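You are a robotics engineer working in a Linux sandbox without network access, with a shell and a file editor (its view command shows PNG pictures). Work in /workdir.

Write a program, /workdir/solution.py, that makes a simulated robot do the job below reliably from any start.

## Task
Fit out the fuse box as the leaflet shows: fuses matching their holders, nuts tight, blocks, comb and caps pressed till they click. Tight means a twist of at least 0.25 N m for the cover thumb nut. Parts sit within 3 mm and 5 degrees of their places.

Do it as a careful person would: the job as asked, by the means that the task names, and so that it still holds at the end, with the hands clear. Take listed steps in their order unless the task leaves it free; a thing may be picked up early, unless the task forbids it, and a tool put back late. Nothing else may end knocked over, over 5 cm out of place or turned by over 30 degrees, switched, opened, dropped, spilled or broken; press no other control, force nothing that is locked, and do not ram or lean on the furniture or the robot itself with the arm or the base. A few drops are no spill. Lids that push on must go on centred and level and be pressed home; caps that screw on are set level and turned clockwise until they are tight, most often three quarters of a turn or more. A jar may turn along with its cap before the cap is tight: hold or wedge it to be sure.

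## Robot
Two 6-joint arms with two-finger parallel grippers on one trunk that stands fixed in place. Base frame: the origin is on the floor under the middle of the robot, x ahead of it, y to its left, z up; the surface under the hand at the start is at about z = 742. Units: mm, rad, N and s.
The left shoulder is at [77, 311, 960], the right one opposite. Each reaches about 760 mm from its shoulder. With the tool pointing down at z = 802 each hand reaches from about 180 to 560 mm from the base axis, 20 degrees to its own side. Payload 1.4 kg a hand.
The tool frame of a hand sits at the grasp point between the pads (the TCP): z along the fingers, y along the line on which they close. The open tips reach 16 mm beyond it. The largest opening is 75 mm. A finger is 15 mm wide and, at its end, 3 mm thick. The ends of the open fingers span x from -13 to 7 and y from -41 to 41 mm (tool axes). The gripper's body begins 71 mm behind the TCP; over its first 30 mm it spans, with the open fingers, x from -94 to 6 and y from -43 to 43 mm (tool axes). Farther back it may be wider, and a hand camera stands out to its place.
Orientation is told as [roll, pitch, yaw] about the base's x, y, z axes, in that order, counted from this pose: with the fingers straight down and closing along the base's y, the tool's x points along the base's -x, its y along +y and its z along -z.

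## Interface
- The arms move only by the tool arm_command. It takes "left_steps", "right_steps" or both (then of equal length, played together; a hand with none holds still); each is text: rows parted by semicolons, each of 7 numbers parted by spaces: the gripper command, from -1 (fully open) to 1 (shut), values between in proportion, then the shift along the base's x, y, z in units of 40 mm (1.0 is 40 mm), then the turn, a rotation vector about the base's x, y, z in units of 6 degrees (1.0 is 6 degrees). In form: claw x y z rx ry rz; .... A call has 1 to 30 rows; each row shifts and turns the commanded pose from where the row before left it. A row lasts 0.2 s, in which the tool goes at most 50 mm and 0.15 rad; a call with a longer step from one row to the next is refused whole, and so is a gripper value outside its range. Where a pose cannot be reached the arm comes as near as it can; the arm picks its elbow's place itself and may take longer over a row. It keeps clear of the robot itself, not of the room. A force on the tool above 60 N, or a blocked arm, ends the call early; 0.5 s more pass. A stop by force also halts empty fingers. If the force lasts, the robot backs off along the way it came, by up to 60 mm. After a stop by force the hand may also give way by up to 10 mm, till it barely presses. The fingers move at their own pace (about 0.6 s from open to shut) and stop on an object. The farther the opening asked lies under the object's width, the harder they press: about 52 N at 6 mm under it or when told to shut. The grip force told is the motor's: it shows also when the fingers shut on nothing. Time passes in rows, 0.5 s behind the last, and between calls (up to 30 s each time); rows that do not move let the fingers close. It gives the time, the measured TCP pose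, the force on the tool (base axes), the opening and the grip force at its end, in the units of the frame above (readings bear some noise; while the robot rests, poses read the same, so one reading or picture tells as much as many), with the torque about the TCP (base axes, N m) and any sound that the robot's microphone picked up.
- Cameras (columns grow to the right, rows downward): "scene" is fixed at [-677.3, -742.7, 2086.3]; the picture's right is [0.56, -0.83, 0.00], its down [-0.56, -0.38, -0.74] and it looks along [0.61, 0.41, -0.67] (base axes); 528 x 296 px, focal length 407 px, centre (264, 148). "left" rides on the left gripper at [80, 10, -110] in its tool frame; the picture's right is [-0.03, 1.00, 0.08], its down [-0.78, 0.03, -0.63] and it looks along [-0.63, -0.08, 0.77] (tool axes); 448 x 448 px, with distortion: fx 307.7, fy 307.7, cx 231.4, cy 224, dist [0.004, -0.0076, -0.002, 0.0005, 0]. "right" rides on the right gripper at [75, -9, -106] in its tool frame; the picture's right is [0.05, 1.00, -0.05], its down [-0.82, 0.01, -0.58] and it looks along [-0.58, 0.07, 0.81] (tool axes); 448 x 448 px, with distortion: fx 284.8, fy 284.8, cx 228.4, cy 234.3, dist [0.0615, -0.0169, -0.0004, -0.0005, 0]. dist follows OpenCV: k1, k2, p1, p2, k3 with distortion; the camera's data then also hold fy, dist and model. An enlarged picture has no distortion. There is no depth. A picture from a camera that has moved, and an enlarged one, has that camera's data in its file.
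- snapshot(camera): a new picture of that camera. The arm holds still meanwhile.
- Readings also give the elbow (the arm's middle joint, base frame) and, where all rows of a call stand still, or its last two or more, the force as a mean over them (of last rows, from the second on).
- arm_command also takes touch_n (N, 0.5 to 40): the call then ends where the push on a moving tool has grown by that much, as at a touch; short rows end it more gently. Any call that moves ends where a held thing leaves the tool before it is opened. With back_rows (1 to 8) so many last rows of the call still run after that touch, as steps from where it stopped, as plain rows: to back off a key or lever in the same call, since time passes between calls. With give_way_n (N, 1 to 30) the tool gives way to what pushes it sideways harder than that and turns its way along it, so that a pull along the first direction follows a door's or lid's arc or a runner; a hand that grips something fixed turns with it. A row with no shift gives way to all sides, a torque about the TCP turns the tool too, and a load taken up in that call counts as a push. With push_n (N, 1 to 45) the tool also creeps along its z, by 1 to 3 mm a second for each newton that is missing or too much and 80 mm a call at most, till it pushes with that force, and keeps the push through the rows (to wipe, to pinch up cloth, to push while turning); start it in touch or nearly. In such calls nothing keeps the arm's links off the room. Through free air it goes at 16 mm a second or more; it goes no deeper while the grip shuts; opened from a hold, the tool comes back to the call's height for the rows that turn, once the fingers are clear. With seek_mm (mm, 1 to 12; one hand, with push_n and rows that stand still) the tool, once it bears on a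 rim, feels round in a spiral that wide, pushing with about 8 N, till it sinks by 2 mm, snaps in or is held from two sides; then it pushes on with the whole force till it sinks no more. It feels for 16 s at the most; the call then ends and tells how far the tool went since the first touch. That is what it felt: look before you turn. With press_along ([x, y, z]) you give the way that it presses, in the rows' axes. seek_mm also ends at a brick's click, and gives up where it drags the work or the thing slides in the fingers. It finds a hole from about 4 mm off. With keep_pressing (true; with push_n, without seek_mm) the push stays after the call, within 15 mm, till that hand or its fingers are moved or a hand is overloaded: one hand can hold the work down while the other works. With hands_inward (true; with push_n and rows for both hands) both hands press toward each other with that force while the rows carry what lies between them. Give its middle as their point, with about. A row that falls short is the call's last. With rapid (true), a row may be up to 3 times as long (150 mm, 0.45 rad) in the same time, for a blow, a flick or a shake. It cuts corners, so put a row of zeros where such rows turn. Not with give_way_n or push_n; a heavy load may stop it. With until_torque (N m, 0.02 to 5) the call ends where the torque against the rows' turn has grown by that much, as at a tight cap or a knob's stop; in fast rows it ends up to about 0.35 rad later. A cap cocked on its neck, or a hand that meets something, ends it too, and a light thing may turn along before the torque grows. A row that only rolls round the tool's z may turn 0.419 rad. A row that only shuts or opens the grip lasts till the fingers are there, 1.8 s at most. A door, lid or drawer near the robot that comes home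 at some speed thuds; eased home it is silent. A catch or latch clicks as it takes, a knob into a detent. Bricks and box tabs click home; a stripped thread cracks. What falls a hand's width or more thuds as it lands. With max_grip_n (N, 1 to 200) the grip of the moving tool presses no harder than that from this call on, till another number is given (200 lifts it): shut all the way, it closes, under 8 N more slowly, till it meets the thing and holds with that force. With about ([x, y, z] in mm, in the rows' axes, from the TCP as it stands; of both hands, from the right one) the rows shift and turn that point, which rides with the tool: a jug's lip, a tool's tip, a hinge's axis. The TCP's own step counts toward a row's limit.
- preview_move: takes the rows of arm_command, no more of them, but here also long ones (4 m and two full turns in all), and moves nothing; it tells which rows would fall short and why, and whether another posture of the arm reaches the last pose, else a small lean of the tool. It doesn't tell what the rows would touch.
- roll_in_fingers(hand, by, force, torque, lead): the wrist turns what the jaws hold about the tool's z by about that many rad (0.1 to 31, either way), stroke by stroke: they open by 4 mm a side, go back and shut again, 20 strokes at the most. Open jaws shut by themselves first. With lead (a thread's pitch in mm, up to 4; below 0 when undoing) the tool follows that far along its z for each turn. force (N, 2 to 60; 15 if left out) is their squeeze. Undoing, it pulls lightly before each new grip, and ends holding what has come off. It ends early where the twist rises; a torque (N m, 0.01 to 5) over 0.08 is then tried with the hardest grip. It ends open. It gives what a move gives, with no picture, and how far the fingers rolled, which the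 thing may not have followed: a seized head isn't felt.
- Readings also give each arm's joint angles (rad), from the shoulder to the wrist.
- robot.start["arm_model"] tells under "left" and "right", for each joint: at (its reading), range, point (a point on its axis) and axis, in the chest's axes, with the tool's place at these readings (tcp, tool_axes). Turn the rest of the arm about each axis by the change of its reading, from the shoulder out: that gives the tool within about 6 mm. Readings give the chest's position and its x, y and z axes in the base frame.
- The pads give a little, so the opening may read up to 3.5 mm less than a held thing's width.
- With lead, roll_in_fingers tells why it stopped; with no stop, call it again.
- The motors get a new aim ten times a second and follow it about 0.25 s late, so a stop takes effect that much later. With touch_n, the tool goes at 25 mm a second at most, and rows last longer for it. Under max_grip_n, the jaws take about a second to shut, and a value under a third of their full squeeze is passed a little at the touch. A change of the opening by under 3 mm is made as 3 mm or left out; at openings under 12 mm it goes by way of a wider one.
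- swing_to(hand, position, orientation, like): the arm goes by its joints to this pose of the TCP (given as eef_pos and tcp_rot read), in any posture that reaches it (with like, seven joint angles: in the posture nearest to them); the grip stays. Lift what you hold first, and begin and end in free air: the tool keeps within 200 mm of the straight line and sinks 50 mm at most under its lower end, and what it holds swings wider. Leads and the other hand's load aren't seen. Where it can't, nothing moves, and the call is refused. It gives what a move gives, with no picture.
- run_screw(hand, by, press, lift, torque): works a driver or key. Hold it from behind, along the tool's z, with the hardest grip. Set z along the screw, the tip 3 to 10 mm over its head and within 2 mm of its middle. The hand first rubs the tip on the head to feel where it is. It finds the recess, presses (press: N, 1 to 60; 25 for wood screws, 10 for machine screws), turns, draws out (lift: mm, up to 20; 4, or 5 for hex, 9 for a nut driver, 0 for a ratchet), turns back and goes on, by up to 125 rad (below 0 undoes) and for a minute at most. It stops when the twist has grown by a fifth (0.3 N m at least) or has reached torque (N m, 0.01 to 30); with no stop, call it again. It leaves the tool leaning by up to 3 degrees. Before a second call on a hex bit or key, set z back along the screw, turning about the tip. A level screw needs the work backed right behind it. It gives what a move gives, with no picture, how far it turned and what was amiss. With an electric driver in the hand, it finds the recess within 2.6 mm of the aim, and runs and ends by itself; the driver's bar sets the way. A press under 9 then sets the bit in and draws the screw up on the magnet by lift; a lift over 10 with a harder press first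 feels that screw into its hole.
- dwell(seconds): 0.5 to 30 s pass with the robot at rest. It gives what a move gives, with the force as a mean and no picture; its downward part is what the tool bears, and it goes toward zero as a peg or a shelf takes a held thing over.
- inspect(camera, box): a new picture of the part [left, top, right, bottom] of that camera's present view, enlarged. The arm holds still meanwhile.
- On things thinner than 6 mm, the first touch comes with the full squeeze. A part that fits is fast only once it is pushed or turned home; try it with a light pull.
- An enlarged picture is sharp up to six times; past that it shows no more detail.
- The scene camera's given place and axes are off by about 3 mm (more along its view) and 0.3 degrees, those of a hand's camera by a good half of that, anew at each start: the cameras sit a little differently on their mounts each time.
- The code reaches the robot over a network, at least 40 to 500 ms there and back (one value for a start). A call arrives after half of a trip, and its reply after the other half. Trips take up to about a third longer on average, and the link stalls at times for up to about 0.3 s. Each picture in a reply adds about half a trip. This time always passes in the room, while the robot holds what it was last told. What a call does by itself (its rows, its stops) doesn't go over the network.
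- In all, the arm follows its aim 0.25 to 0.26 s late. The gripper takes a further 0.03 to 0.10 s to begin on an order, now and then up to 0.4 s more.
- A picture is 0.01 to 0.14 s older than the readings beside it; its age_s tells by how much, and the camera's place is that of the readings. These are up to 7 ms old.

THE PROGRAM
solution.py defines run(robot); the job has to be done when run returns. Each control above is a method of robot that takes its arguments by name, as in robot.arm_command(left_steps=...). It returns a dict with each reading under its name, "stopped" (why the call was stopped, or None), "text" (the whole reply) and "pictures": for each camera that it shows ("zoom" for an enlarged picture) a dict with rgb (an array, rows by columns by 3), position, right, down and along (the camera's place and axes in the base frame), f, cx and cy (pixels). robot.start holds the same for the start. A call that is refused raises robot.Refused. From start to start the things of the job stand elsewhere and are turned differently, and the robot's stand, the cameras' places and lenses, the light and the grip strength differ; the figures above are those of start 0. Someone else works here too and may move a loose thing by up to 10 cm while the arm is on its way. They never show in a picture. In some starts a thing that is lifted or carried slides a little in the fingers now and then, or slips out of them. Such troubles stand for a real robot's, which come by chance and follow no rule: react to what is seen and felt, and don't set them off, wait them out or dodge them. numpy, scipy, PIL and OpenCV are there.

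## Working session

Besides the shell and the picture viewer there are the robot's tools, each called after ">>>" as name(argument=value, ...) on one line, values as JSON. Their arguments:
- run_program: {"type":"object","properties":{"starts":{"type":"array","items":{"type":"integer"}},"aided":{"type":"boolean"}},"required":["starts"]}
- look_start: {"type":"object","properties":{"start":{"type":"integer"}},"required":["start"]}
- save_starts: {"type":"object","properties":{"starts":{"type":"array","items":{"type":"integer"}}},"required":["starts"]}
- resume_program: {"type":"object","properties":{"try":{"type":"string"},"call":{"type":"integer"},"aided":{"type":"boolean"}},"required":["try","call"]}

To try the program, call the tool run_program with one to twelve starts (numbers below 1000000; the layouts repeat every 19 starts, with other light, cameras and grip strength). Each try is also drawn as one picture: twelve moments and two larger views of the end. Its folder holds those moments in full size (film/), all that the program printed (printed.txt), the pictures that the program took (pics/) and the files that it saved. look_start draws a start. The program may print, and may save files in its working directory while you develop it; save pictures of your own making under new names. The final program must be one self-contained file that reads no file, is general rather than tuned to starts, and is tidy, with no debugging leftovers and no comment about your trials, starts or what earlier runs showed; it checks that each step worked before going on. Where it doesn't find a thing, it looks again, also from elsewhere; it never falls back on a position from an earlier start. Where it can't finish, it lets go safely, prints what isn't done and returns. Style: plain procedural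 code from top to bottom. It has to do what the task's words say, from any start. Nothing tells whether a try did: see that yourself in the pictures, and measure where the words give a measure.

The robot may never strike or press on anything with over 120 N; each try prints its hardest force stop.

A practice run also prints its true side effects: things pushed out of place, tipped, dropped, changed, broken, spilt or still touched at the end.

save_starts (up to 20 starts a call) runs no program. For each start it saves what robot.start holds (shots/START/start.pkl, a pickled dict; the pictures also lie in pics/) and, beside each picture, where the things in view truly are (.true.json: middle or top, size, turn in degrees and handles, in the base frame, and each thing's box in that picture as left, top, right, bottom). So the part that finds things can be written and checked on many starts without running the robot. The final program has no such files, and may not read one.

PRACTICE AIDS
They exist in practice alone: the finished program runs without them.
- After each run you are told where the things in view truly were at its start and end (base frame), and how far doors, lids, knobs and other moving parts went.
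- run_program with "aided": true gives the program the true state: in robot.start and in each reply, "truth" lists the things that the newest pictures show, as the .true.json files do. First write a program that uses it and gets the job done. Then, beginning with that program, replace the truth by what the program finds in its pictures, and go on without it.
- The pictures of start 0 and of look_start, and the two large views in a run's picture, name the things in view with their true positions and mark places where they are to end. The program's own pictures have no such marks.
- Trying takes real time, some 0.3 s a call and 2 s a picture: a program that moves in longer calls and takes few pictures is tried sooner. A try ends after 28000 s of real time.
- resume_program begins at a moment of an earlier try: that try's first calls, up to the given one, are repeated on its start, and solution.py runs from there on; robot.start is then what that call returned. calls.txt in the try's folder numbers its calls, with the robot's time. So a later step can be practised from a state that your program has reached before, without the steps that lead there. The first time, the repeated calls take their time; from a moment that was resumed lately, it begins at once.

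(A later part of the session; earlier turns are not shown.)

```bash
cd /workdir && cat src/c_fit.py src/d_find.py
```

```text
# ---------------------------------------------------------------------------
# Fitting shapes to pictures
# ---------------------------------------------------------------------------
def project(view, points):
    """Pixels of points that are given in the camera's frame."""
    return points[..., :2] / np.maximum(points[..., 2:], 1.0) * view.f + view.centre


def rays_of(view, pixels):
    flat = (np.asarray(pixels, float) - view.centre) / view.f
    return np.concatenate([flat, np.ones_like(flat[..., :1])], -1)


def cast(rays, bodies):
    """For each ray of the camera: the depth, body, paint and normal of the first solid that it meets.

    A body is its solids and their pose in the camera's frame."""
    count = len(rays)
    depth, owner = np.full(count, np.inf), np.full(count, -1)
    paint, normal = np.tile(np.array(PAINT["table"], float), (count, 1)), np.zeros((count, 3))
    directions = unit(rays)
    for index, (solids, T) in enumerate(bodies):
        eye, local = inverse(T)[:3, 3], rays @ T[:3, :3]
        middles = apply(T, [s.middle for s in solids])
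        least = (middles ** 2).sum(1) - np.array([s.radius for s in solids]) ** 2
        near = middles @ directions.T > np.where(least > 0, np.sqrt(np.abs(least)), -np.inf)[:, None]
        for s, mask in zip(solids, near):
            picked = np.flatnonzero(mask)
            height = s.planes[:, :3] @ eye + s.planes[:, 3]
            front = height > 0
            if not len(picked) or not front.any():
                continue
            nearness = (s.planes[:, :3] / -np.where(height == 0, -1e-9, height)[:, None]) @ local[picked].T
            enter = nearness[front].min(0)
            hit = (enter > nearness[~front].max(0)) & (enter > 1 / depth[picked])
            picked = picked[hit]
            depth[picked], owner[picked], paint[picked] = 1 / enter[hit], index, PAINT[s.paint]
            normal[picked] = s.planes[front][nearness[front][:, hit].argmin(0), :3] @ T[:3, :3].T
    return depth, owner, paint, normal


def shaded(view, paint, normal):
    """Rough colours under light from above."""
    upward = np.where(normal.any(1), normal @ view.camera[2, :3], 1.0)
    return paint * (0.62 + 0.38 * np.clip(upward, -0.3, 1))[:, None]


def edge_samples(view, solids, T, others, spacing=5.0):
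    """Points on those edges of a body that should show in the picture, with the change of colour across them."""
    edges = np.concatenate([s.edges for s in solids])
    trust = np.concatenate([np.full(len(s.edges), s.trust) for s in solids])
    to_eye = unit(inverse(T)[:3, 3] - edges[:, 0])
    facing = np.einsum("ijk,ik->ij", edges[:, 2:], to_eye) > 0
    sharp = (edges[:, 2] * edges[:, 3]).sum(1) < 0.5
    ends = apply(T, edges[:, :2])
    shows = (trust > 0) & facing.any(1) & (sharp | ~facing.all(1)) & (ends[..., 2] > 15).all(1)
    pixels = project(view, ends)
    lengths = np.linalg.norm(pixels[:, 1] - pixels[:, 0], axis=1)
    counts = np.where(shows, np.minimum(lengths / spacing + 0.7, 400), 0).astype(int)
    line = np.repeat(np.arange(len(edges)), counts)
    share = (np.arange(len(line)) - np.repeat(np.cumsum(counts) - counts, counts) + 0.5) / counts[line]
    points = edges[line, 0] + share[:, None] * (edges[line, 1] - edges[line, 0])
    seen = apply(T, points)
    at = project(view, seen)
    inside = ((at > 3) & (at < np.array(view.image.shape[1::-1]) - 4)).all(1)
    line, share, points, seen, at = line[inside], share[inside], points[inside], seen[inside], at[inside]
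    across = unit(pixels[line, 1] - pixels[line, 0])[:, ::-1] * (1, -1)
    sides = np.concatenate([at + k * across for k in (-1.2, 1.2, -5, 5)])
    depth, owner, paint, normal = cast(rays_of(view, sides), [(solids, T)] + others)
    colour = shaded(view, paint, normal).reshape(4, -1, 3)
    depth, owner, normal = depth.reshape(4, -1), owner.reshape(4, -1), normal.reshape(4, -1, 3)
    before = (seen[:, 2] - depth) / (1 + 4 * seen[:, 2] / view.f)
    hidden = (before[:2] > 1).any(0) | ((before > 3) & (owner > 0)).any(0)
    change = colour[1] - colour[0]
    crease = ((normal[0] * normal[1]).sum(1) < 0.5) & (np.abs(before[:2]) < 1).any(0)
    keep = ~hidden & (owner[:2] == 0).any(0) & (crease | (np.abs(change).max(1) > 25))
    return Record(points=points[keep], at=at[keep], across=across[keep], change=change[keep],
                  line=line[keep], share=share[keep], trust=trust[line[keep]])


def edge_strength(gradient, change):
    """How well colour gradients agree with the expected changes; weak expectations take either sign."""
    size = np.linalg.norm(gradient, axis=-1)
    along = np.maximum((gradient * unit(change)).sum(-1), 0)
    return np.where(np.abs(change).max(-1) > 45, along * along / np.maximum(size, 1e-6), 0.7 * size)


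def edge_matches(view, samples, reach):
    """Search across each edge sample, up to reach pixels, for the edge in the picture."""
    steps = np.arange(-reach - 2, reach + 3, dtype=float)
    grid = (samples.at[:, None] + steps[:, None] * samples.across[:, None]).astype(np.float32)
    profile = cv2.remap(view.image, grid[..., 0], grid[..., 1], cv2.INTER_LINEAR, borderMode=cv2.BORDER_REPLICATE)
    pooled, count = profile.astype(np.float32), np.ones(len(profile))
    for k in (1, 2):
        same = samples.line[k:] == samples.line[:-k]
        pooled[k:] += profile[:-k] * same[:, None, None]
        pooled[:-k] += profile[k:] * same[:, None, None]
        count[k:] += same
        count[:-k] += same
    pooled /= count[:, None, None]
    strength = edge_strength(pooled[:, 2:] - pooled[:, :-2], samples.change[:, None])
    peak = (strength[:, 1:-1] >= strength[:, :-2]) & (strength[:, 1:-1] > strength[:, 2:])
    contrast = strength[:, 1:-1] / (pooled[:, 2:-2].mean(2) + 25)
    best = (peak * np.sqrt(contrast) * np.exp(-0.7 * (steps[2:-2] / reach) ** 2)).argmax(1)
    rows = np.arange(len(best))
    a, b, c = (strength[rows, best + k] for k in range(3))
    offset = steps[best + 2] + np.clip(0.5 * (a - c) / np.minimum(a - 2 * b + c, -1e-6), -0.5, 0.5)
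    samples.quality = peak[rows, best] * np.clip((contrast[rows, best] - 0.05) / 0.2, 0, 1)
    samples.found = (samples.at * samples.across).sum(1) + offset
    return samples


def edge_equations(view, samples, T):
    """Pixel errors of matched edges, and their slopes for a turn and a shift of the body in its own frame."""
    seen = apply(T, samples.points)
    errors = (project(view, seen) * samples.across).sum(1) - samples.found
    outward = -(seen[:, :2] * samples.across).sum(1, keepdims=True) / seen[:, 2:]
    slope = (np.concatenate([samples.across, outward], 1) * view.f / seen[:, 2:]) @ T[:3, :3]
    return errors, np.concatenate([np.cross(samples.points, slope), slope], 1)


def best_shift(view, samples, reach):
    """The shift in the picture that lays the edge samples best onto its edges, and how well (0 to 1)."""
    stride = max(1, round(reach / 12))
    image = cv2.GaussianBlur(view.image.astype(np.float32), (0, 0), 0.5 + 0.7 * stride)
    slopes = [cv2.Sobel(image, -1, dx, 1 - dx, ksize=1) / (image.mean(2, keepdims=True) + 25) for dx in (1, 0)]
    steps = np.arange(-(reach // stride), reach // stride + 1) * stride
    shifts = np.stack(np.meshgrid(steps, steps), -1).reshape(-1, 2).astype(int)
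    some = np.linspace(0, len(samples.at) - 1, min(120, len(samples.at))).astype(int)
    at = np.clip(samples.at[some].round().astype(int) + shifts[:, None], 0, np.array(image.shape[1::-1]) - 1)
    gradient = sum(slopes[k][at[..., 1], at[..., 0]] * samples.across[some, k, None] for k in (0, 1))
    strength = edge_strength(gradient, samples.change[some]) * (0.5 + 0.7 * stride)
    scores = (strength / (strength + 0.2)).mean(1)
    best = (scores * (1 - 0.1 * (shifts ** 2).sum(1) / reach ** 2)).argmax()
    return shifts[best], scores[best]


def fit_edges(views, solids, T, others, spread, reaches=(4.0, 2.5, 1.5)):
    """Lay a body's edges onto those in the views, searching within these reaches (mm) in turn.

    Spread is how far the pose T may be off: in tilt, in heading, sideways and in height."""
    axes = np.kron(np.eye(2), T[:3, :3])
    start, prior = T, axes.T @ np.diag(np.array(spread, float)[[0, 0, 1, 2, 2, 3]] ** -2) @ axes
    for reach in reaches:
        matches = []
        for view in views:
            to_camera = inverse(view.camera)
            hiding = [(s, to_camera @ P) for s, P in others] + view.riders
            samples = edge_samples(view, solids, to_camera @ T, hiding)
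            if len(samples.at) > 5:
                samples.scale = view.f / apply(to_camera @ T, samples.points)[:, 2].mean()
                samples.reach = int(np.clip(reach * samples.scale, 2, 30))
                matches.append((view, edge_matches(view, samples, samples.reach)))
        if not matches:
            return Record(T=start, information=prior, support=0.0, seen=0.0)
        for narrowing in (1, 2, 4, 4):
            information, gradient, agreeing = prior.copy(), prior @ difference(start, T), 0.0
            for view, samples in matches:
                errors, slopes = edge_equations(view, samples, inverse(view.camera) @ T)
                weights = samples.quality * samples.trust
                agreeing += weights @ np.exp(-0.5 * (errors / (0.8 + 0.25 * samples.scale)) ** 2)
                doubt = (0.5 + (0.15 * samples.scale) ** 2) * (1 + 0.6 * samples.scale)
                weights = weights / doubt / (1 + (errors * narrowing / samples.reach) ** 2)
                information += slopes.T @ (slopes * weights[:, None])
                gradient += slopes.T @ (weights * errors)
            T = nudged(T, -np.linalg.solve(information, gradient))
    return Record(T=T, information=information, support=agreeing / sum(s.trust.sum() for _, s in matches),
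                  seen=sum(5 * len(s.at) / s.scale for _, s in matches))


# ---------------------------------------------------------------------------
# Finding things by their colours
# ---------------------------------------------------------------------------
TINTS = ("table", "white", "grey", "black", "blue", "red", "green", "yellow", "orange", "wood", "hidden")
HIDDEN = TINTS.index("hidden")
SHOWS_AS = {
    "white": {"white": 1, "grey": 0.5}, "grey": {"grey": 1, "black": 0.7, "table": 0.4, "blue": 0},
    "black": {"black": 1, "grey": 0.5, "table": -0.3}, "steel": {"white": 1, "grey": 1, "black": 0.5, "table": 0},
    "blue": {"blue": 1}, "red": {"red": 1, "orange": 0.5}, "green": {"green": 1}, "yellow": {"yellow": 1, "wood": 0},
    "orange": {"orange": 1, "red": 0.7}, "board": {"wood": 1, "orange": 0.5, "yellow": 0.5, "table": 0},
    "gloss": {"black": 1, "grey": 1, "white": 0.3, "table": -0.2},
    "pine": {"wood": 1, "yellow": 0.3, "white": 0.2}, "paper": {**dict.fromkeys(TINTS, 0), "white": 1, "table": -1},
}


def outline_mask(view, bodies, margin=0):
    """The pixels that these bodies (posed in the camera's frame) cover."""
    mask = np.zeros(view.image.shape[:2], np.uint8)
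    for solids, T in bodies:
        for s in solids:
            corners = apply(T, s.corners)
            if corners[:, 2].max() > 1:
                cv2.fillConvexPoly(mask, cv2.convexHull(project(view, corners).clip(-3e4, 3e4).astype(np.int32)), 1)
    return cv2.dilate(mask, np.ones((2 * margin + 1,) * 2, np.uint8)) > 0


def tint_map(view):
    """The tint of each pixel, with a hidden border."""
    hue, saturation, value = cv2.split(cv2.cvtColor(view.image * view.arm.gains, cv2.COLOR_RGB2HSV))
    hidden = outline_mask(view, view.riders)
    table = np.percentile(np.append(value[~hidden & ((saturation > 0.12) | (value < 130))], 100), 30)
    small = cv2.resize(np.where(hidden, table, np.minimum(value, 1.5 * table)).astype(np.uint8), None, fx=0.25, fy=0.25)
    around = cv2.resize(cv2.medianBlur(small, 2 * int(view.f / 50) + 1), value.shape[::-1])
    hue = (hue + 30) % 360 - 30
    vivid = saturation * value / (value + 12)
    tests = {
        "hidden": hidden,
        "blue": (hue > 205) & (hue < 255) & (vivid > 0.36), "green": (hue > 85) & (hue < 170) & (vivid > 0.25),
        "red": (hue < 10) & (vivid > 0.45), "orange": (hue < 28) & (vivid > 0.62),
        "yellow": (hue > 36) & (hue < 70) & (vivid > 0.52),
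        "wood": (hue > 8) & (hue < 65) & (vivid > 0.13) & (value > 1.5 * table),
        "black": value < 0.68 * around, "white": (vivid < 0.22) & (value > 1.55 * table),
        "grey": (vivid < 0.4 * min(np.median(vivid[~hidden]), 0.25)) | ((hue > 170) & (hue < 280)),
    }
    tints = np.select(list(tests.values()), [TINTS.index(name) for name in tests]).astype(np.uint8)
    tints[[0, -1]] = tints[:, [0, -1]] = HIDDEN
    return tints


@functools.lru_cache(None)
def colour_probes(kind, colour, size, rest):
    """For nine ways of looking at a resting thing: points on it and round it, and what each tint scores there."""
    solids = shape(kind, colour, size)
    T = resting_poses(kind, solids)[rest]
    names = [name for name in SHOWS_AS if any(s.paint == name for s in solids)]
    own = [max(SHOWS_AS[name], key=SHOWS_AS[name].get) for name in names if name != "black" or len(names) == 1]
    rules = [(SHOWS_AS[name], -1) for name in names] + [({tint: -1 for tint in own}, 1)]
    table = np.array([[rule.get(tint, other) for tint in TINTS[:HIDDEN]] + [0] for rule, other in rules], np.float32)
    cameras = np.array([rot(EZ, k * math.pi / 4) @ rot(EX, math.pi + 0.6 * (k > 0)) for k in range(9)])
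    random, points, rows = np.random.default_rng(0), [], []
    for R in cameras:
        camera = pose(R, -450 * R[:, 2])
        seen = apply(inverse(camera) @ T, corners_of(solids))
        flat = seen[:, :2] / seen[:, 2:]
        step = math.sqrt(np.ptp(flat, axis=0).prod()) / 36
        grid = np.meshgrid(*(np.arange(a - 8 * step, b + 8 * step, step) for a, b in zip(flat.min(0), flat.max(0))), [1.0])
        rays = np.concatenate(grid, -1)
        depth, _, paint, _ = cast(rays.reshape(-1, 3), [(solids, inverse(camera) @ T)])
        depth = depth.reshape(rays.shape[:2])
        away, nearest = ndimage.distance_transform_edt(np.isinf(depth), return_indices=True)
        groups = [(paint == PAINT[name]).all(1) for name in names] + [((away > 3) & (away < 8)).ravel()]
        chance = sum(group / math.sqrt(group.sum() + 5) for group in groups)
        picked = random.choice(len(chance), 130, replace=False, p=chance / chance.sum())
        points.append(apply(inverse(T) @ camera, (rays * depth[tuple(nearest)][..., None]).reshape(-1, 3)[picked]))
        rows.append(np.argmax(groups, 0)[picked])
    return Record(T=T, points=np.array(points, np.float32), rows=np.array(rows), table=table,
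                  towards=-cameras[:, :, 2] @ T[:3, :3])


def tints_at(view, points):
    """The tints at points that are given in the camera's frame."""
    at = (project(view, points) + 0.5).clip(0, len(view.tints) - 1).astype(int)
    return view.tints[at[..., 1], at[..., 0]]


def clearness(view, points):
    """How much a view's word counts for at these points: more when it is near, enlarged and steep."""
    towards = view.camera[:3, 3] - points
    return view.f * towards[..., 2] / length(towards) ** 2


def colour_scores(view, probes, poses):
    """How well the view's tints agree with a thing at each of these poses (up to 1), and the share that shows."""
    T = inverse(view.camera) @ poses
    way = (inverse(T)[:, :3, 3] @ probes.towards.T).argmax(1)
    tints = tints_at(view, apply(T.astype(np.float32), probes.points[way]))
    return probes.table[probes.rows[way], tints].mean(1), (tints != HIDDEN).mean(1)


def tint_plan(views, tints, height, step):
    """A plan of the table at this height: the share of views that see these tints in each cell; and the cells' places."""
    grid = np.array([[step, 0, 170], [0, step, -780], [0, 0, height], [0, 0, 1]])
    ballots = np.stack([np.isin(TINTS, tints), np.array(TINTS) != "hidden"], 1).astype(np.uint8)
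    votes = np.zeros((1560 // step, 780 // step, 2))
    for view in views:
        lens = np.array([[view.f, 0, view.centre[0]], [0, view.f, view.centre[1]], [0, 0, 1]])
        votes += ballots[cv2.warpPerspective(view.tints, lens @ inverse(view.camera)[:3] @ grid, votes.shape[1::-1],
                                             flags=cv2.WARP_INVERSE_MAP | cv2.INTER_NEAREST, borderValue=HIDDEN)]
    return votes[..., 0] / np.maximum(votes[..., 1], 1), grid


def leaflet_search(views, table_z):
    """The leaflet leans back from a line on the table, with white behind that line and none before or beside it."""
    shares, grid = tint_plan(views, ("white", "grey"), table_z, 5)
    probes = np.array([(x, y, np.sign(x)) for x in (-30, -8, 8, 30) for y in range(-180, 181, 20)]
                      + [(x, y, -1) for x in (5, 10, 15) for y in (-260, -235, 235, 260)])
    places = np.array(list(itertools.product(range(620, 920, 8), range(-400, 401, 16), [table_z], range(-45, 46, 3))))
    poses = pose(rot(EZ, places[:, 3] * DEG), places[:, :3])
    cells = ((apply(poses, probes)[..., :2] - grid[:2, 2]) / 5 + 0.5).astype(int).clip(0, np.array(shares.shape[::-1]) - 1)
    scores = shares[cells[..., 1], cells[..., 0]] @ probes[:, 2] / (probes[:, 2] > 0).sum()
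    return poses[scores.argmax()], scores.max()


def colour_search(views, thing, rest, table_z, count):
    """The likeliest few places for a thing that rests on the table in this way."""
    probes = colour_probes(thing.kind, thing.colour, thing.size, rest)
    tints, anchor, step, turns = {
        "box": (("grey", "black"), (0, 0, RAIL_Z), 12, 24), "cover": (("white",), (82, 0, COVER_Z), 18, 24),
        "rack": (("wood",), (0, 0, 20), 15, 24),
        "isolator": (("white",), (0, 0, 18), 9, 24), "holder": ((thing.colour,), (0, 0, 42), 7, 24),
        "comb": (("orange", "red"), (0, 0, 17), 5, 48), "fuse": ((thing.colour,), (0, 0, 19), 3, 24 if rest else 1),
    }.get(thing.kind, (("black", "grey"), (0, 0, 9), 4, 12 if rest else 1))
    anchor = apply(probes.T, np.array(anchor) * thing.size)
    shares, grid = tint_plan(views, tints, table_z + anchor[2], step)
    blobs, found = ndimage.label(shares > 0.3, np.ones((3, 3)))[0], []
    moves = np.array(list(itertools.product((0, -step, step), (0, -step, step), (0,), (0, -6 / turns, 6 / turns)[:turns])))

    def rated(places, witnesses):
        poses = pose(rot(EZ, places[:, 3]), places[:, :3]) @ shift(-anchor) @ probes.T
        score, share = np.mean([colour_scores(view, probes, poses) for view in witnesses], 0)
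        return score / (0.7 * share + 0.3), poses

    for rows, columns in ndimage.value_indices(blobs, ignore_value=0).values():
        spots = np.stack([columns, rows, np.ones(len(rows))], 1) @ grid[:3].T
        worth = [(clearness(view, spots) * (tints_at(view, apply(inverse(view.camera), spots)) != HIDDEN)).mean()
                 for view in views if len(spots) > 2]
        witnesses = [views[k] for k in np.argsort(worth)[::-1][:6] if worth[k] > 0.15]
        if not witnesses:
            continue
        places = np.array([(*spot, 2 * math.pi * k / turns) for spot in spots for k in range(turns)])
        scores = rated(places, witnesses[:3])[0]
        for _ in range(3):
            best = places[scores.argmax()]
            if scores.max() < 0.1:
                break
            scores[(length(places[:, :2] - best[:2]) < 4 * step) & (np.cos(places[:, 3] - best[3]) > 0.8)] = -1
            for fineness in (0.5, 0.5, 0.25, 0.12):
                fine, poses = rated(best + fineness * moves, witnesses)
                best = best + fineness * moves[fine.argmax()]
            found.append(Record(colour=fine.max(), T=poses[fine.argmax()], rest=rest, views=witnesses))
    return sorted((f for f in found if f.colour > 0.25), key=lambda f: -f.colour)[:count]
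```

```bash
cd /workdir && cat src/e_calib.py src/f_move.py
```

```text
# ---------------------------------------------------------------------------
# Calibration: the arms' errors, the table's height and the kit's size follow from seeing the same things often
# ---------------------------------------------------------------------------
HALF_TURN = spin(EZ, math.pi)


def solids_of(thing):
    return shape(thing.kind, thing.colour, thing.size)


def name_of(thing):
    return f"{thing.colour} {thing.kind}" if thing.colour in COLOURS else thing.kind


def centre_of(thing, T=None):
    return apply(thing.T if T is None else T, middle_of(solids_of(thing)))


def bodies_of(world, but=None):
    return [(solids_of(t), t.T) for t in world.things if t is not but and t.T is not None]


def true_camera(arm, errors, q):
    return nudged(true_tool(arm.hand, errors, q) @ arm.mount, errors[..., -6:])


def sighting(look, thing, fit):
    """A thing's fitted pose in the camera's frame, with the weights that its errors deserve."""
    T = inverse(look[0].camera) @ fit.T
    wobble = np.kron(np.diag([0.0006, 0.2]), T[:3, :3].T)
    wobble[3:, :3] = 0.0006 * T[:3, :3].T @ np.cross(np.eye(3), T[:3, 3]).T
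    covariance = 2 * np.linalg.inv(fit.information) + wobble @ wobble.T
    return Record(view=look[0], thing=thing, T=pose(T[:3, :3], T[:3, 3] / thing.size),
                  weights=np.linalg.cholesky(np.linalg.inv(covariance)).T)


def calibrate(world, sightings):
    things = [t for t in world.things if any(s.thing is t for s in sightings)]
    centres, count = np.array([centre_of(t) for t in things]), len(ERROR_SPREAD)
    centres[:, 2] = world.table_z
    rests = shift(-centres) @ np.array([t.T for t in things])
    spread = np.concatenate([ERROR_SPREAD, ERROR_SPREAD, [20, 0.1], [100, 100, 1] * len(things)])
    x = np.concatenate([arm.errors for arm in world.arms] + [np.zeros(2 + 3 * len(things))]) / spread

    def unpack(x):
        left, right, rise, growth, moves = np.split(x * spread, 2 * count + np.array([-count, 0, 1, 2]), -1)
        moves = moves.reshape(len(x), -1, 3)
        places = pose(rot(EZ, moves[..., 2]), centres + moves * (1, 1, 0) + rise[..., None] * EZ)
        poses = places @ pose(rests[:, :3, :3], rests[:, :3, 3] * (1 + growth[..., None]))
        return (left, right), world.table_z + rise, world.size * (1 + growth), poses

    def misfits(x):
        errors, _, size, poses = unpack(x)
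        parts = []
        for arm, e in zip(world.arms, errors):
            own = [s for s in sightings if s.view.arm is arm]
            seen = np.array([s.T for s in own])
            cameras = true_camera(arm, e[:, None], np.array([s.view.q for s in own]))
            which = [[t is s.thing for t in things].index(True) for s in own]
            off = difference(cameras @ pose(seen[:, :3, :3], seen[:, :3, 3] * size[..., None]), poses[:, which])
            parts.append(times(np.array([s.weights for s in own]), off))
        return np.concatenate(parts, 1)

    for tolerance in (100, 50, 20, 10, 5, 3, 2, 2):
        values = misfits(np.vstack([x, x + 1e-4 * np.eye(len(x))]))
        trust = 1 / (1 + (values[0] ** 2).mean(1, keepdims=True) / tolerance ** 2) ** 0.75
        slopes = (1e4 * (values[1:] - values[0]) * trust).reshape(len(x), -1)
        x = x - np.linalg.solve(slopes @ slopes.T + np.eye(len(x)), slopes @ (values[0] * trust).ravel() + x)
    errors, table_z, size, poses = unpack(x[None])
    world.table_z, world.size = table_z.item(), round(size.item(), 4)
    for arm, e in zip(world.arms, errors):
        arm.errors = e[0]
    for thing, T in zip(things, poses[0]):
        thing.T = T
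    for thing in world.things:
        thing.size = world.size
    return np.sqrt((values[0] ** 2).mean(1))


def first_sightings(world, looks, thing):
    """Find a large thing while the cameras' places are still rough: the sightings that agree best with each other."""
    solids, found = solids_of(thing), []
    for look in looks:
        guesses = [g for rest in range(len(resting_poses(thing.kind, solids)))
                   for g in colour_search(look[:1], thing, rest, world.table_z, 2)]
        for guess in sorted(guesses, key=lambda g: -g.colour)[:2]:
            if guess.colour > 0.4:
                fit = fit_edges(look[:1], solids, guess.T, [], (3 * DEG, 5 * DEG, 8, 15), (10, 6, 3, 2))
                found.append(Record(look=look, fit=fit, rest=guess.rest, score=guess.colour * fit.support ** 2))

    def agreeing(lead):
        return [f for f in found if f.rest == lead.rest and f.fit.support > 0.45
                and length(f.fit.T[:3, 3] - lead.fit.T[:3, 3]) < 70
                and min(length(difference(f.fit.T, T)[:3]) for T in (lead.fit.T, lead.fit.T @ HALF_TURN)) < 15 * DEG]

    group = max(map(agreeing, found), key=lambda g: sum(f.score ** 2 for f in g), default=[])
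    if group:
        lead = max(group, key=lambda f: f.score)
        thing.T = laid_flat(world, thing, lead.fit.T, lead.rest)
    for f in group:
        if length(difference(f.fit.T, thing.T)[:3]) > 90 * DEG:
            signs = np.tile(np.diag(HALF_TURN)[:3], 2)
            f.fit.T, f.fit.information = f.fit.T @ HALF_TURN, f.fit.information * np.outer(signs, signs)
    return [sighting(f.look, thing, f.fit) for f in group]


def laid_flat(world, thing, T, rest):
    """The pose nearest to T in which the thing rests on the table in this way."""
    flat = resting_poses(thing.kind, solids_of(thing))[rest]
    heading = rotvec(T[:3, :3] @ flat[:3, :3].T)[2]
    return pose(rot(EZ, heading), (*centre_of(thing, T)[:2], world.table_z)) @ flat


def further_sightings(world, looks, thing):
    sightings, solids = [], solids_of(thing)
    for look in looks:
        seen = apply(inverse(look[0].camera), centre_of(thing))
        if length(seen) < 560 and seen[2] > 0.5 * length(seen):
            fit = fit_edges(look, solids, thing.T, bodies_of(world, thing), (2 * DEG, 2 * DEG, 5, 8), (4, 1.5))
            if fit.support > 0.45 and fit.seen > 50:
                sightings.append(sighting(look, thing, fit))
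    return sightings


def update_cameras(looks):
    for view in itertools.chain(*looks):
        view.camera = true_camera(view.arm, view.arm.errors, view.q)


# ---------------------------------------------------------------------------
# Finding things with calibrated cameras
# ---------------------------------------------------------------------------
def without(view, bodies):
    """The view with the tints of these bodies hidden."""
    covered = outline_mask(view, [(solids, inverse(view.camera) @ T) for solids, T in bodies], 1)
    return Record(**{**vars(view), "tints": np.where(covered, np.uint8(HIDDEN), view.tints)})


def candidates(world, views, thing, upright):
    """Places where the thing may lie, rated by the tints and edges of the views that show them; best first."""
    solids, found, large = solids_of(thing), [], thing.kind in ("box", "cover", "rack")
    views = [without(view, bodies_of(world)) for view in views[::3 if large else 1]]
    for rest in range(1 if upright else len(resting_poses(thing.kind, solids))):
        found += colour_search(views, thing, rest, world.table_z, 5 + len(views) // 2 if upright else 5)
    for guess in found:
        reaches = (16, 10, 5, 2.5) if large else (7, 4, 2)
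        fit = fit_edges(guess.views[:4], solids, guess.T, bodies_of(world), (0.2 * DEG, 8 * DEG, 10, 0.3), reaches)
        guess.T, guess.support, guess.score = fit.T, fit.support, fit.support * math.sqrt(guess.colour)
    return sorted((f for f in found if f.score > 0.15), key=lambda f: -f.score)


# ---------------------------------------------------------------------------
# Moving and looking
# ---------------------------------------------------------------------------
FULL_OPENING = 75.0


class Trouble(Exception):
    """A step did not work; the text says what was seen or felt."""


def take_in(world, reply):
    for arm in world.arms:
        arm.q = arm_joints(arm.hand, read_pose(reply, arm.hand))[0]
        arm.gap = reply[arm.hand + "_finger_gap"]
        arm.force = np.array(reply.get(arm.hand + "_mean force", reply[arm.hand + "_contact_force"]))
        if arm.held:
            arm.held.T = tool_pose(arm) @ inverse(arm.grasp)
    world.clicks += "click" in reply["text"] or "snap" in reply["text"]


def other_arm(world, arm):
    return world.arms[arm is world.arms[0]]


def tool_pose(arm):
    return true_tool(arm.hand, arm.errors, arm.q)


def joint_path(hand, start, end, pace=1.0):
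    """The joints after each row of an even move; pace 1 is as fast as rows may go."""
    poses = arm_chain(hand, np.linspace(start, end, 21))[0]
    steps = difference(poses[:-1], poses[1:])
    rows = 20 * max(length(steps[:, :3]).max() / 0.145, length(steps[:, 3:]).max() / 45) / pace
    return list(np.linspace(start, end, int(rows) + 2)[1:])


def play(world, arm, stops, pace=1.0, still=0, **options):
    """Command the arm through these joint settings, with the fingers told to go to arm.opening."""
    path = [arm.command]
    for q in stops:
        path += joint_path(arm.hand, path[-1], q, pace)
    path += path[-1:] * still
    for first in range(0, len(path) - 1, 30):
        part = np.array(path[first:first + 31])
        T = arm_chain(arm.hand, part)[0]
        rows = np.column_stack([np.full(len(T) - 1, 1 - 2 * arm.opening / FULL_OPENING), np.diff(T[:, :3, 3], axis=0) / 40,
                                rotvec(T[1:, :3, :3] @ T[:-1, :3, :3].swapaxes(1, 2)) / (6 * DEG)])
        text = ";".join(" ".join(f"{value:.5f}" for value in row) for row in rows)
        reply = world.robot.arm_command(**{arm.hand + "_steps": text}, **options)
        take_in(world, reply)
        arm.command = part[-1]
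        if reply["stopped"] or "out of reach" in reply["text"]:
            arm.command = arm.q
            raise Trouble(reply["stopped"] or "the arm did not get there")


def settle(world, arm, T, tolerance=0.5, tries=6):
    """Bring the tool to T in free air, making up for what the joints' friction holds back."""
    goal = joints_for(arm, T)[0]
    for _ in range(tries):
        off = difference(tool_pose(arm), T)
        if length(off[3:]) < tolerance and length(off[:3]) < 0.012 * tolerance:
            break
        play(world, arm, [arm.command + 0.8 * (goal - arm.q)], 0.3, 2)


def leaning(arm, q, force, torque=(0, 0, 0)):
    """The command with which the joints' springs make the tool push like this while the arm stands at q."""
    T, points, axes = arm_chain(arm.hand, q)
    return q + (1e-3 * np.cross(axes, T[:3, 3] - points) @ force + axes @ torque) / JOINT_STIFFNESS


def set_opening(world, arm, opening, **options):
    arm.opening = min(max(opening, 0.0), FULL_OPENING)
    play(world, arm, [], still=2, **options)


def hand_body(arm):
    """What a hand hides from the other hand's camera."""
    x, y, z = arm.mount[:3, 3]
    behind = [rod(-44, 0, 42, (-215, -100), "black", 0), cuboid((0, x + 25), (y - 20, y + 20), (z - 35, z + 15), "black", 0)]
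    return gripper_shape(round(arm.gap)) + behind, tool_pose(arm)


def picture(world, arm, box=(0, 0, 448, 448)):
    shot = world.robot.inspect(camera=arm.hand, box=[int(v) for v in box])["pictures"]["zoom"]
    camera, (solids, T) = true_camera(arm, arm.errors, arm.q), hand_body(other_arm(world, arm))
    riders = [(gripper_shape(round(arm.gap)), inverse(tool_pose(arm)) @ camera), (solids, inverse(T) @ camera)]
    return Record(image=cv2.GaussianBlur(shot["rgb"], (0, 0), 0.7), f=shot["f"], arm=arm, q=arm.q,
                  centre=np.array([shot["cx"], shot["cy"]]) - 0.5, camera=camera,
                  riders=[(solids, inverse(P)) for solids, P in riders if unit(inverse(P)[:3, 3])[2] > 0.5])


def close_up(world, arm, points, margin=10):
    """An enlarged picture of these points, with a margin in mm."""
    seen = apply(inverse(true_camera(arm, arm.errors, arm.q)), points)
    at = project(arm.lens, seen).clip(0, 448)
    side = np.clip(np.ptp(at, axis=0).max() + 2 * margin * arm.lens.f / max(seen[:, 2].mean(), 50), 90, 448)
    corner = np.clip((at.min(0) + at.max(0) - side) / 2, 0, 448 - side).astype(int)
    return picture(world, arm, (*corner, *(corner + int(side))))


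def new_world(robot):
    world = Record(robot=robot, arms=[], things=[], table_z=740.0, size=1.0, clicks=0, unexplored=UNEXPLORED)
    for hand in HANDS:
        shot = robot.start["pictures"][hand]
        u, _, v = np.linalg.svd(np.stack([shot["right"], shot["down"], shot["along"]], 1))
        start = read_pose(robot.start, hand)
        world.arms.append(Record(
            hand=hand, errors=np.zeros(len(ERROR_SPREAD)), mount=inverse(start) @ pose(u @ v, shot["position"]),
            lens=Record(f=shot["f"], centre=np.array([shot["cx"], shot["cy"]])),
            command=arm_joints(hand, start)[0], opening=FULL_OPENING, held=None))
    kit = ([("box", None), ("cover", None), ("leaflet", None), ("rack", None)] + [("holder", c) for c in COLOURS]
           + [("isolator", None), ("comb", None)] + [("fuse", c) for c in COLOURS] + [("cap", None)] * 4 + [("nut", None)] * 2)
    world.things = [Record(kind=kind, colour=colour, size=1.0, T=None, rest=0, seat=None, number=k)
                    for k, (kind, colour) in enumerate(kit)]
    world.box = world.things[0]
    take_in(world, robot.start)
    return world
```

```bash
cd /workdir && cat src/g_room.py src/h_survey.py
```

```text
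# ---------------------------------------------------------------------------
# Room to move: height maps of all that stands about, against balls that cover a hand and its arm
# ---------------------------------------------------------------------------
MAP_CORNER, MAP_SIZE = np.array([-200, -1000]), np.array([1300, 2000])
TIGHT, EASY, HAND_BALL, ARM_BALL = 1, 4, 11, 45
ROBOT_BODY = [cuboid((-150, 150), 420, (0, 905), "black"), rod(0, 0, 90, (0, 2000), "black"),
              rod(60, 300, 60, (0, 1010), "black"), rod(60, -300, 60, (0, 1010), "black")]
UNEXPLORED = [cuboid((150, 1100), 900, (0, 860), "black"), cuboid((700, 1100), 900, (0, 1050), "black")]
TUCKED = np.array([0.0, 1.4, 1.3])


def height_maps(floor, bodies):
    """For each size of ball: the least height of its centre, in tenths of a mm, over each square mm."""
    slabs = []
    for solids, T in bodies:
        for s in solids:
            corners = apply(T, s.corners)
            low, high = corners[:, 2].min(), corners[:, 2].max()
            if s.paint == "paper":
                foot, ridge = corners[corners[:, 2] < low + 50], corners[corners[:, 2] > high - 50]
                slabs += [(low + (t + 0.02) * (high - low), (foot[:, None] * (1 - t) + ridge * t).reshape(-1, 3))
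                          for t in np.arange(0, 1, 0.02)]
            else:
                slabs.append((high, corners))
    maps = {radius: np.full(MAP_SIZE[::-1], 10 * (floor + (TIGHT if radius == EASY else radius)), np.int16)
            for radius in (TIGHT, EASY, HAND_BALL, ARM_BALL)}
    for top, corners in sorted(slabs, key=lambda slab: slab[0]):
        outline = cv2.convexHull((16 * (corners[:, :2] - MAP_CORNER)).astype(np.int32))
        for radius, heights in maps.items():
            level = int(10 * (top + (TIGHT if radius == EASY else radius)))
            cv2.fillConvexPoly(heights, outline, level, shift=4)
            cv2.polylines(heights, [outline], True, level, max(2 * radius - 2, 1), shift=4)
    return maps


def surroundings(world, but=None):
    return height_maps(world.table_z, bodies_of(world, but) + [(ROBOT_BODY + world.unexplored, np.eye(4))])


def headroom(heights, centres):
    at = (centres[..., :2] - MAP_CORNER + 0.5).astype(int).clip(0, MAP_SIZE - 1)
    return (centres[..., 2] - 0.1 * heights[at[..., 1], at[..., 0]]).min(-1)


def spaced(low, high, step):
    return np.linspace(low, high, math.ceil(length(np.atleast_1d(np.subtract(high, low))) / step) + 1)


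@functools.lru_cache(None)
def gripper_balls(opening):
    """Points on the ends of the fingers, and the centres of larger balls for the rest of the gripper."""
    def fingers(levels, inset, step):
        return [(x, side * (opening / 2 + y), z) for z in levels for side in (-1, 1)
                for x in spaced(np.interp(z, (-55, -25, 0, 16), (-92, -50, -25, -5)) + inset, 6.5 - inset, step)
                for y in (inset, np.interp(z, (-45, -15, 16), (23, 8.5, 3)) - inset)]

    body = list(itertools.product(spaced(-88, 0, 18), spaced(-37, 37, 19), (-77, -97)))
    return np.array(fingers((16, 12, 7, 1, -6, -14), 0, 7)), np.array(fingers((-25, -39, -53, -66), 6, 17) + body)


def hand_balls(arm, opening):
    tips, body = gripper_balls(round(opening))
    camera = apply(arm.mount, list(itertools.product((-8, 8), (-8, 8), (-18, -2))))
    return tips, np.concatenate([body, camera, spaced(camera.mean(0), (0, 0, -125), 15)])


def arm_balls(arm, q):
    T, points, _ = arm_chain(arm.hand, q)
    forearm = [points[..., 2, :] * t + points[..., 3, :] * (1 - t) for t in np.linspace(0, 1, 7)]
    return np.stack(forearm + [points[..., 3:5, :].mean(-2), points[..., 4, :], apply(T, (-44, 0, -130))], -2)


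def arm_cloud(arm, q, opening):
    """An arm as a searchable cloud of balls of the hand's size."""
    shell = (ARM_BALL - HAND_BALL) * unit(list(itertools.product((-1, 0, 1), repeat=3)))
    hand = apply(true_tool(arm.hand, arm.errors, q), np.concatenate(hand_balls(arm, opening)))
    return cKDTree(np.concatenate([hand, (arm_balls(arm, q)[:, None] + shell).reshape(-1, 3)]))


def outline_points(thing, step=10):
    return np.concatenate([spaced(edge[0], edge[1], step) for s in solids_of(thing) for edge in s.edges[:40]])


def clearance(arm, q, opening, maps, tip_ball=TIGHT, cloud=None, load=None):
    """How far (mm) the arm keeps clear of everything at each joint setting. A load is points in the tool's frame."""
    T = true_tool(arm.hand, arm.errors, q)
    tips, body = hand_balls(arm, opening)
    tips = tips if load is None else np.concatenate([tips, load])
    room = np.full(q.shape[:-1], 100.0)
    for centres, radius in ((apply(T, tips), tip_ball), (apply(T, body), HAND_BALL), (arm_balls(arm, q), ARM_BALL)):
        room = np.minimum(room, headroom(maps[radius], centres))
        if cloud:
            room = np.minimum(room, cloud.query(centres, distance_upper_bound=radius + 45)[0].min(-1) - radius - HAND_BALL)
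    return room


def travel(world, arm, goal):
    """Move to a joint setting by the shortest way that stays clear, drawing the arm up and in as far as needed."""
    other = other_arm(world, arm)
    maps, cloud = surroundings(world, arm.held), arm_cloud(other, other.q, other.gap)
    load = apply(inverse(arm.grasp), outline_points(arm.held)) if arm.held else None

    def drawn_in(q, share):
        return np.concatenate([q[:1], q[1:4] + share * (TUCKED - q[1:4]), q[4:]])

    def narrowest(stops):
        path = np.concatenate([spaced(a, b, 0.03) for a, b in zip([arm.q] + stops, stops)])
        room = clearance(arm, path, max(arm.gap, arm.opening), maps, HAND_BALL, cloud, load)
        return (room - np.linspace(min(room[0] - 3, 20), min(room[-1] - 3, 20), len(room))).min()

    ways = []
    for shares in sorted(itertools.product((0, 0.2, 0.5, 1), repeat=2), key=sum):
        stops = [drawn_in(q, share) for q, share in zip((arm.q, goal), shares) if share] + [goal]
        ways.append((narrowest(stops), stops))
        if ways[-1][0] >= 0:
            break
    room, stops = max(ways, key=lambda way: way[0])
    if room < -15:
        raise Trouble(f"the {arm.hand} arm has no clear way")
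    play(world, arm, stops, 0.7 if arm.held else 1.0, 2)


def park(world, arm):
    goal = np.array([1.2 * SIDE[arm.hand], *TUCKED, 0, 0])
    if length(arm.q - goal) > 0.1:
        travel(world, arm, goal)


def strain(room):
    """A cost that grows as the joints come near their limits."""
    return np.where(room > 0.02, 0.03 / np.maximum(room, 0.02), np.inf)


def in_sight(eye, points, bodies):
    """Which of these points the bodies leave in sight of an eye."""
    depth = cast(points - eye, [(solids, shift(-eye) @ T) for solids, T in bodies])[0]
    return depth > 1 - 2 / length(points - eye)


def viewpoint(world, arm, points, dislike, distance, but=None, roll=None):
    """Joints at which the hand's camera sees these points beyond its fingers, from about this distance.

    Dislike gives a cost for each direction from the points to the camera."""
    other, centre = other_arm(world, arm), points.mean(0)
    grid = np.array([(around, down, twist, distance * factor) for down in np.arange(0, 81, 10) * DEG
                     for around in np.linspace(0, 2 * math.pi, int(1 + 24 * math.sin(down)), endpoint=False)
                     for twist in np.arange(0, 360, 24) * DEG for factor in (1, 1.25, 1.6)])
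    cameras = shift(centre) @ spin(EZ, grid[:, 0]) @ spin(EY, math.pi + grid[:, 1]) @ spin(EZ, grid[:, 2])
    cameras = cameras @ shift(-grid[:, 3:] * EZ) @ spin(EX, -0.32)
    q, room = joints_for(arm, cameras @ inverse(arm.mount))
    eyes = cameras[:, :3, 3]
    cost = dislike(unit(eyes - centre)) + grid[:, 3] / distance + strain(room - 0.05)
    cost += 0.05 * length(q - arm.q) if roll is None else 0.6 * np.abs(q[:, 5] - roll)
    maps, cloud = surroundings(world), arm_cloud(other, other.q, other.gap)
    bodies, choices = bodies_of(world, but) + [hand_body(other)], []
    for batch in np.array_split(np.argsort(cost)[:np.isfinite(cost).sum()], 12):
        for k in batch[clearance(arm, q[batch], FULL_OPENING, maps, HAND_BALL, cloud) > 25]:
            if choices and cost[k] > min(choices)[0]:
                return q[min(choices)[1]]
            choices.append((cost[k] + 2 * (1 - in_sight(eyes[k], points, bodies).mean()), k))
    if not choices:
        raise Trouble(f"the {arm.hand} camera has no place to look from")
    return q[min(choices)[1]]


def look_from(world, arm, points, direction, distance, but=None, roll=None):
    """With the other arm out of the way, bring the camera to look at these points from about this direction."""
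    park(world, other_arm(world, arm))
    arm.opening = FULL_OPENING
    travel(world, arm, viewpoint(world, arm, np.array(points), lambda d: 2 * length(d - unit(direction)), distance, but, roll))


# ---------------------------------------------------------------------------
# Looking the table over
# ---------------------------------------------------------------------------
# Where each hand looks, on its own side, and with how much roll (degrees)
SURVEY_SPOTS = ((270, 630, -30), (500, 630, -60), (720, 600, -30), (740, 390, 0), (740, 190, -20), (740, 0, 40),
                (540, -20, 90), (520, 200, 30), (500, 420, -20), (280, 440, 30), (270, 220, 0), (270, 0, -30))
# From which sides each hand looks at the box to learn its errors: direction, distance and roll
BOX_TOUR = (((-1, 0.2, 0.5), 260, 0), ((-0.4, 1, 0.7), 220, -70), ((-0.4, 0, 1), 220, 80), ((-0.6, 0.3, 1), 220, 0))


def shoulder_side(arm, spot):
    """The direction from which an arm sees a spot with ease."""
    return unit(arm_base(arm.hand) - np.multiply(spot, (1, 1, 0)))


def nearest_arm(world, spot):
    return world.arms[int(spot[1] < 0)]


def overview(world, arm, spot, direction, roll):
    look_from(world, arm, [spot], direction, 360, roll=roll)
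    return [picture(world, arm, box) for box in ((0, 0, 448, 448), (0, 0, 256, 256), (192, 0, 448, 256))]


def with_tints(views):
    for view in views:
        view.tints = tint_map(view)
    return views


def balance_white(arm, views):
    pixels = np.concatenate([v.image[::4, ::4].reshape(-1, 3) for v in views if v.arm is arm])
    pixels = pixels[pixels.max(1) < 245]
    pixels = pixels[pixels.min(1) >= np.percentile(pixels.min(1), 92)]
    arm.gains = 1 / np.median(pixels / pixels.mean(1, keepdims=True), 0).astype(np.float32)


def read_label(world, thing, views):
    """A block looks the same from both ends but for its print. Turn its pose round if that shows at the wrong end."""
    patch = thing.size * np.array(list(itertools.product(range(-6, 7), range(-19, -9), [NOSE_Z])))
    for view in views:
        eye, ends = view.camera[:3, 3], [apply(T, patch) for T in (thing.T, thing.T @ HALF_TURN)]
        hiding = bodies_of(world) + [(solids, view.camera @ T) for solids, T in view.riders]
        shown = np.all([in_sight(eye, points, hiding).reshape(13, -1) for points in ends], (0, 2))
        at = project(view, apply(inverse(view.camera), ends)).astype(np.float32)
        if shown.sum() > 4 and 0 < at.min() < at.max() < len(view.image) and unit(eye - ends[0][0]) @ thing.T[:3, 2] > 0.2:
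            lines = cv2.remap(view.image, at[..., 0], at[..., 1], cv2.INTER_LINEAR).reshape(2, 13, -1, 3)[:, shown]
            printed, plain = np.median(length(lines.std(2)), 1) + 1
            log(thing, 'label', printed, plain, shown.mean())
            if max(printed, plain) > 2 * min(printed, plain):
                thing.T, thing.ends_known = thing.T if printed > plain else thing.T @ HALF_TURN, True


def read_strips(box, views):
    """The coloured strips on the box's floor tell which way round it stands and where each holder goes."""
    points = box.size * np.array([[(a + t * (b - a), y, FLOOR_Z) for t in (0.2, 0.5, 0.8) for y in (-51, 51)]
                                  for a, b in zip(SLOT_EDGES[1:], SLOT_EDGES[2:])])
    readings = []
    for T in (box.T, box.T @ HALF_TURN):
        tints = np.concatenate([tints_at(view, apply(inverse(view.camera) @ T, points)) for view in views], 1)
        readings += [(sum((row == TINTS.index(colour)).sum() for row, colour in zip(tints, order)), order, T)
                     for order in itertools.permutations(COLOURS)]
    _, box.colour, box.T = max(readings, key=lambda reading: reading[0])
    log(box, box.colour, sorted(int(r[0]) for r in readings)[-3:])


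def confirm(world, thing, guess):
    """Have a close look at a place where the thing may lie, and note it down if it does."""
    solids, centre = solids_of(thing), centre_of(thing, guess.T)
    arm, corners = nearest_arm(world, centre), apply(guess.T, corners_of(solids))
    look_from(world, arm, corners, shoulder_side(arm, centre) + 0.9 * guess.T[:3, 2] * (thing.kind in BLOCKS), 260)
    look = [close_up(world, arm, corners)]
    fit = fit_edges(look, solids, guess.T, bodies_of(world), (0.2 * DEG, 5 * DEG, 5, 1), (6, 3, 1.5, 1))
    log(thing, 'confirm', guess.rest, guess.colour, guess.support, fit.support, centre)
    if fit.support > 0.55:
        thing.T, thing.rest, thing.ends_known = laid_flat(world, thing, fit.T, guess.rest), guess.rest, False
        if thing.kind in BLOCKS:
            read_label(world, thing, look)
    return look


def find_in(world, views, thorough):
    """Find the missing things in these views, the larger ones first. Returns the close looks that it took."""
    looks = []
    for (kind, _), alike in itertools.groupby([t for t in world.things if t.T is None], lambda t: (t.kind, t.colour)):
        missing, tries = list(alike), 3
        for guess in candidates(world, views, missing[0], kind in ROUND and not thorough):
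            centre = centre_of(missing[0], guess.T)
            if kind in ("leaflet", "rack"):
                missing[0].T = guess.T
                log(missing[0], guess.colour, guess.support, centre)
            elif all(length(centre - centre_of(t)) > 15 for t in world.things if t.T is not None):
                looks.append(confirm(world, missing[0], guess))
                tries -= missing[0].T is None
            missing = [t for t in missing if t.T is None]
            if not missing or not tries:
                break
    return looks


def search(world, near):
    """Look for the missing things: first round the given place, then all over the table."""
    places = [(x, y * side) for x, y, _ in SURVEY_SPOTS for side in (-1, 1)]
    ring = [near[:2] + step for step in np.array([(0, 0), (0, 110), (0, -110), (-110, 0), (110, 0)])]
    views = []
    for k, place in enumerate(ring + sorted(places, key=lambda p: length(p - near[:2]))):
        if all(t.T is not None for t in world.things):
            return
        spot = np.append(np.clip(place, (270, -650), (760, 650)), world.table_z)
        views = views[-3:] + with_tints(overview(world, nearest_arm(world, spot), spot, EZ, (-1) ** k))
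        find_in(world, views, False)
        find_in(world, views, True)
    if any(t.T is None for t in world.things):
        raise Trouble("not found: " + ", ".join(name_of(t) for t in world.things if t.T is None))


def recalibrate(world, looks):
    things = [t for t in world.things if t.T is not None and t.kind not in ("leaflet", "rack")]
    for _ in range(2):
        e = calibrate(world, [s for thing in things for s in further_sightings(world, looks, thing)])
        update_cameras(looks)
        log(None, 'calibrated', len(e), np.percentile(e, [50, 90]), 1000 * world.size, world.table_z)


def survey(world):
    """Find everything on the table, and learn on the way how the arms' readings err."""
    box, looks = world.box, []
    for arm, (x, y, roll) in itertools.product(world.arms, SURVEY_SPOTS):
        spot = (x, y * SIDE[arm.hand], world.table_z)
        looks.append(overview(world, arm, spot, shoulder_side(arm, spot), roll * SIDE[arm.hand] * DEG))
    views = list(itertools.chain(*looks))
    for arm in world.arms:
        balance_white(arm, views)
    with_tints(views)
    large = [t for t in world.things if t.kind in BLOCKS + ("box", "cover")]
    calibrate(world, [s for thing in large for s in first_sightings(world, looks, thing)])
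    update_cameras(looks)
    recalibrate(world, looks)
    for thing in large[1:]:
        thing.T = None
    looks += find_in(world, views, False)
    search(world, np.array([680, 0]))
    world.unexplored = []
    read_strips(box, views)
    corners = corners_of(solids_of(box)[1:])
    for arm, ((x, y, z), distance, roll) in itertools.product(world.arms[::-1], BOX_TOUR):
        look_from(world, arm, apply(box.T, corners), (x, y * SIDE[arm.hand], z), distance, box, roll * SIDE[arm.hand] * DEG)
        looks.append([close_up(world, arm, apply(box.T, corners[side * corners[:, 0] > 0])) for side in (-1, 1)])
    recalibrate(world, looks)
    return looks
```

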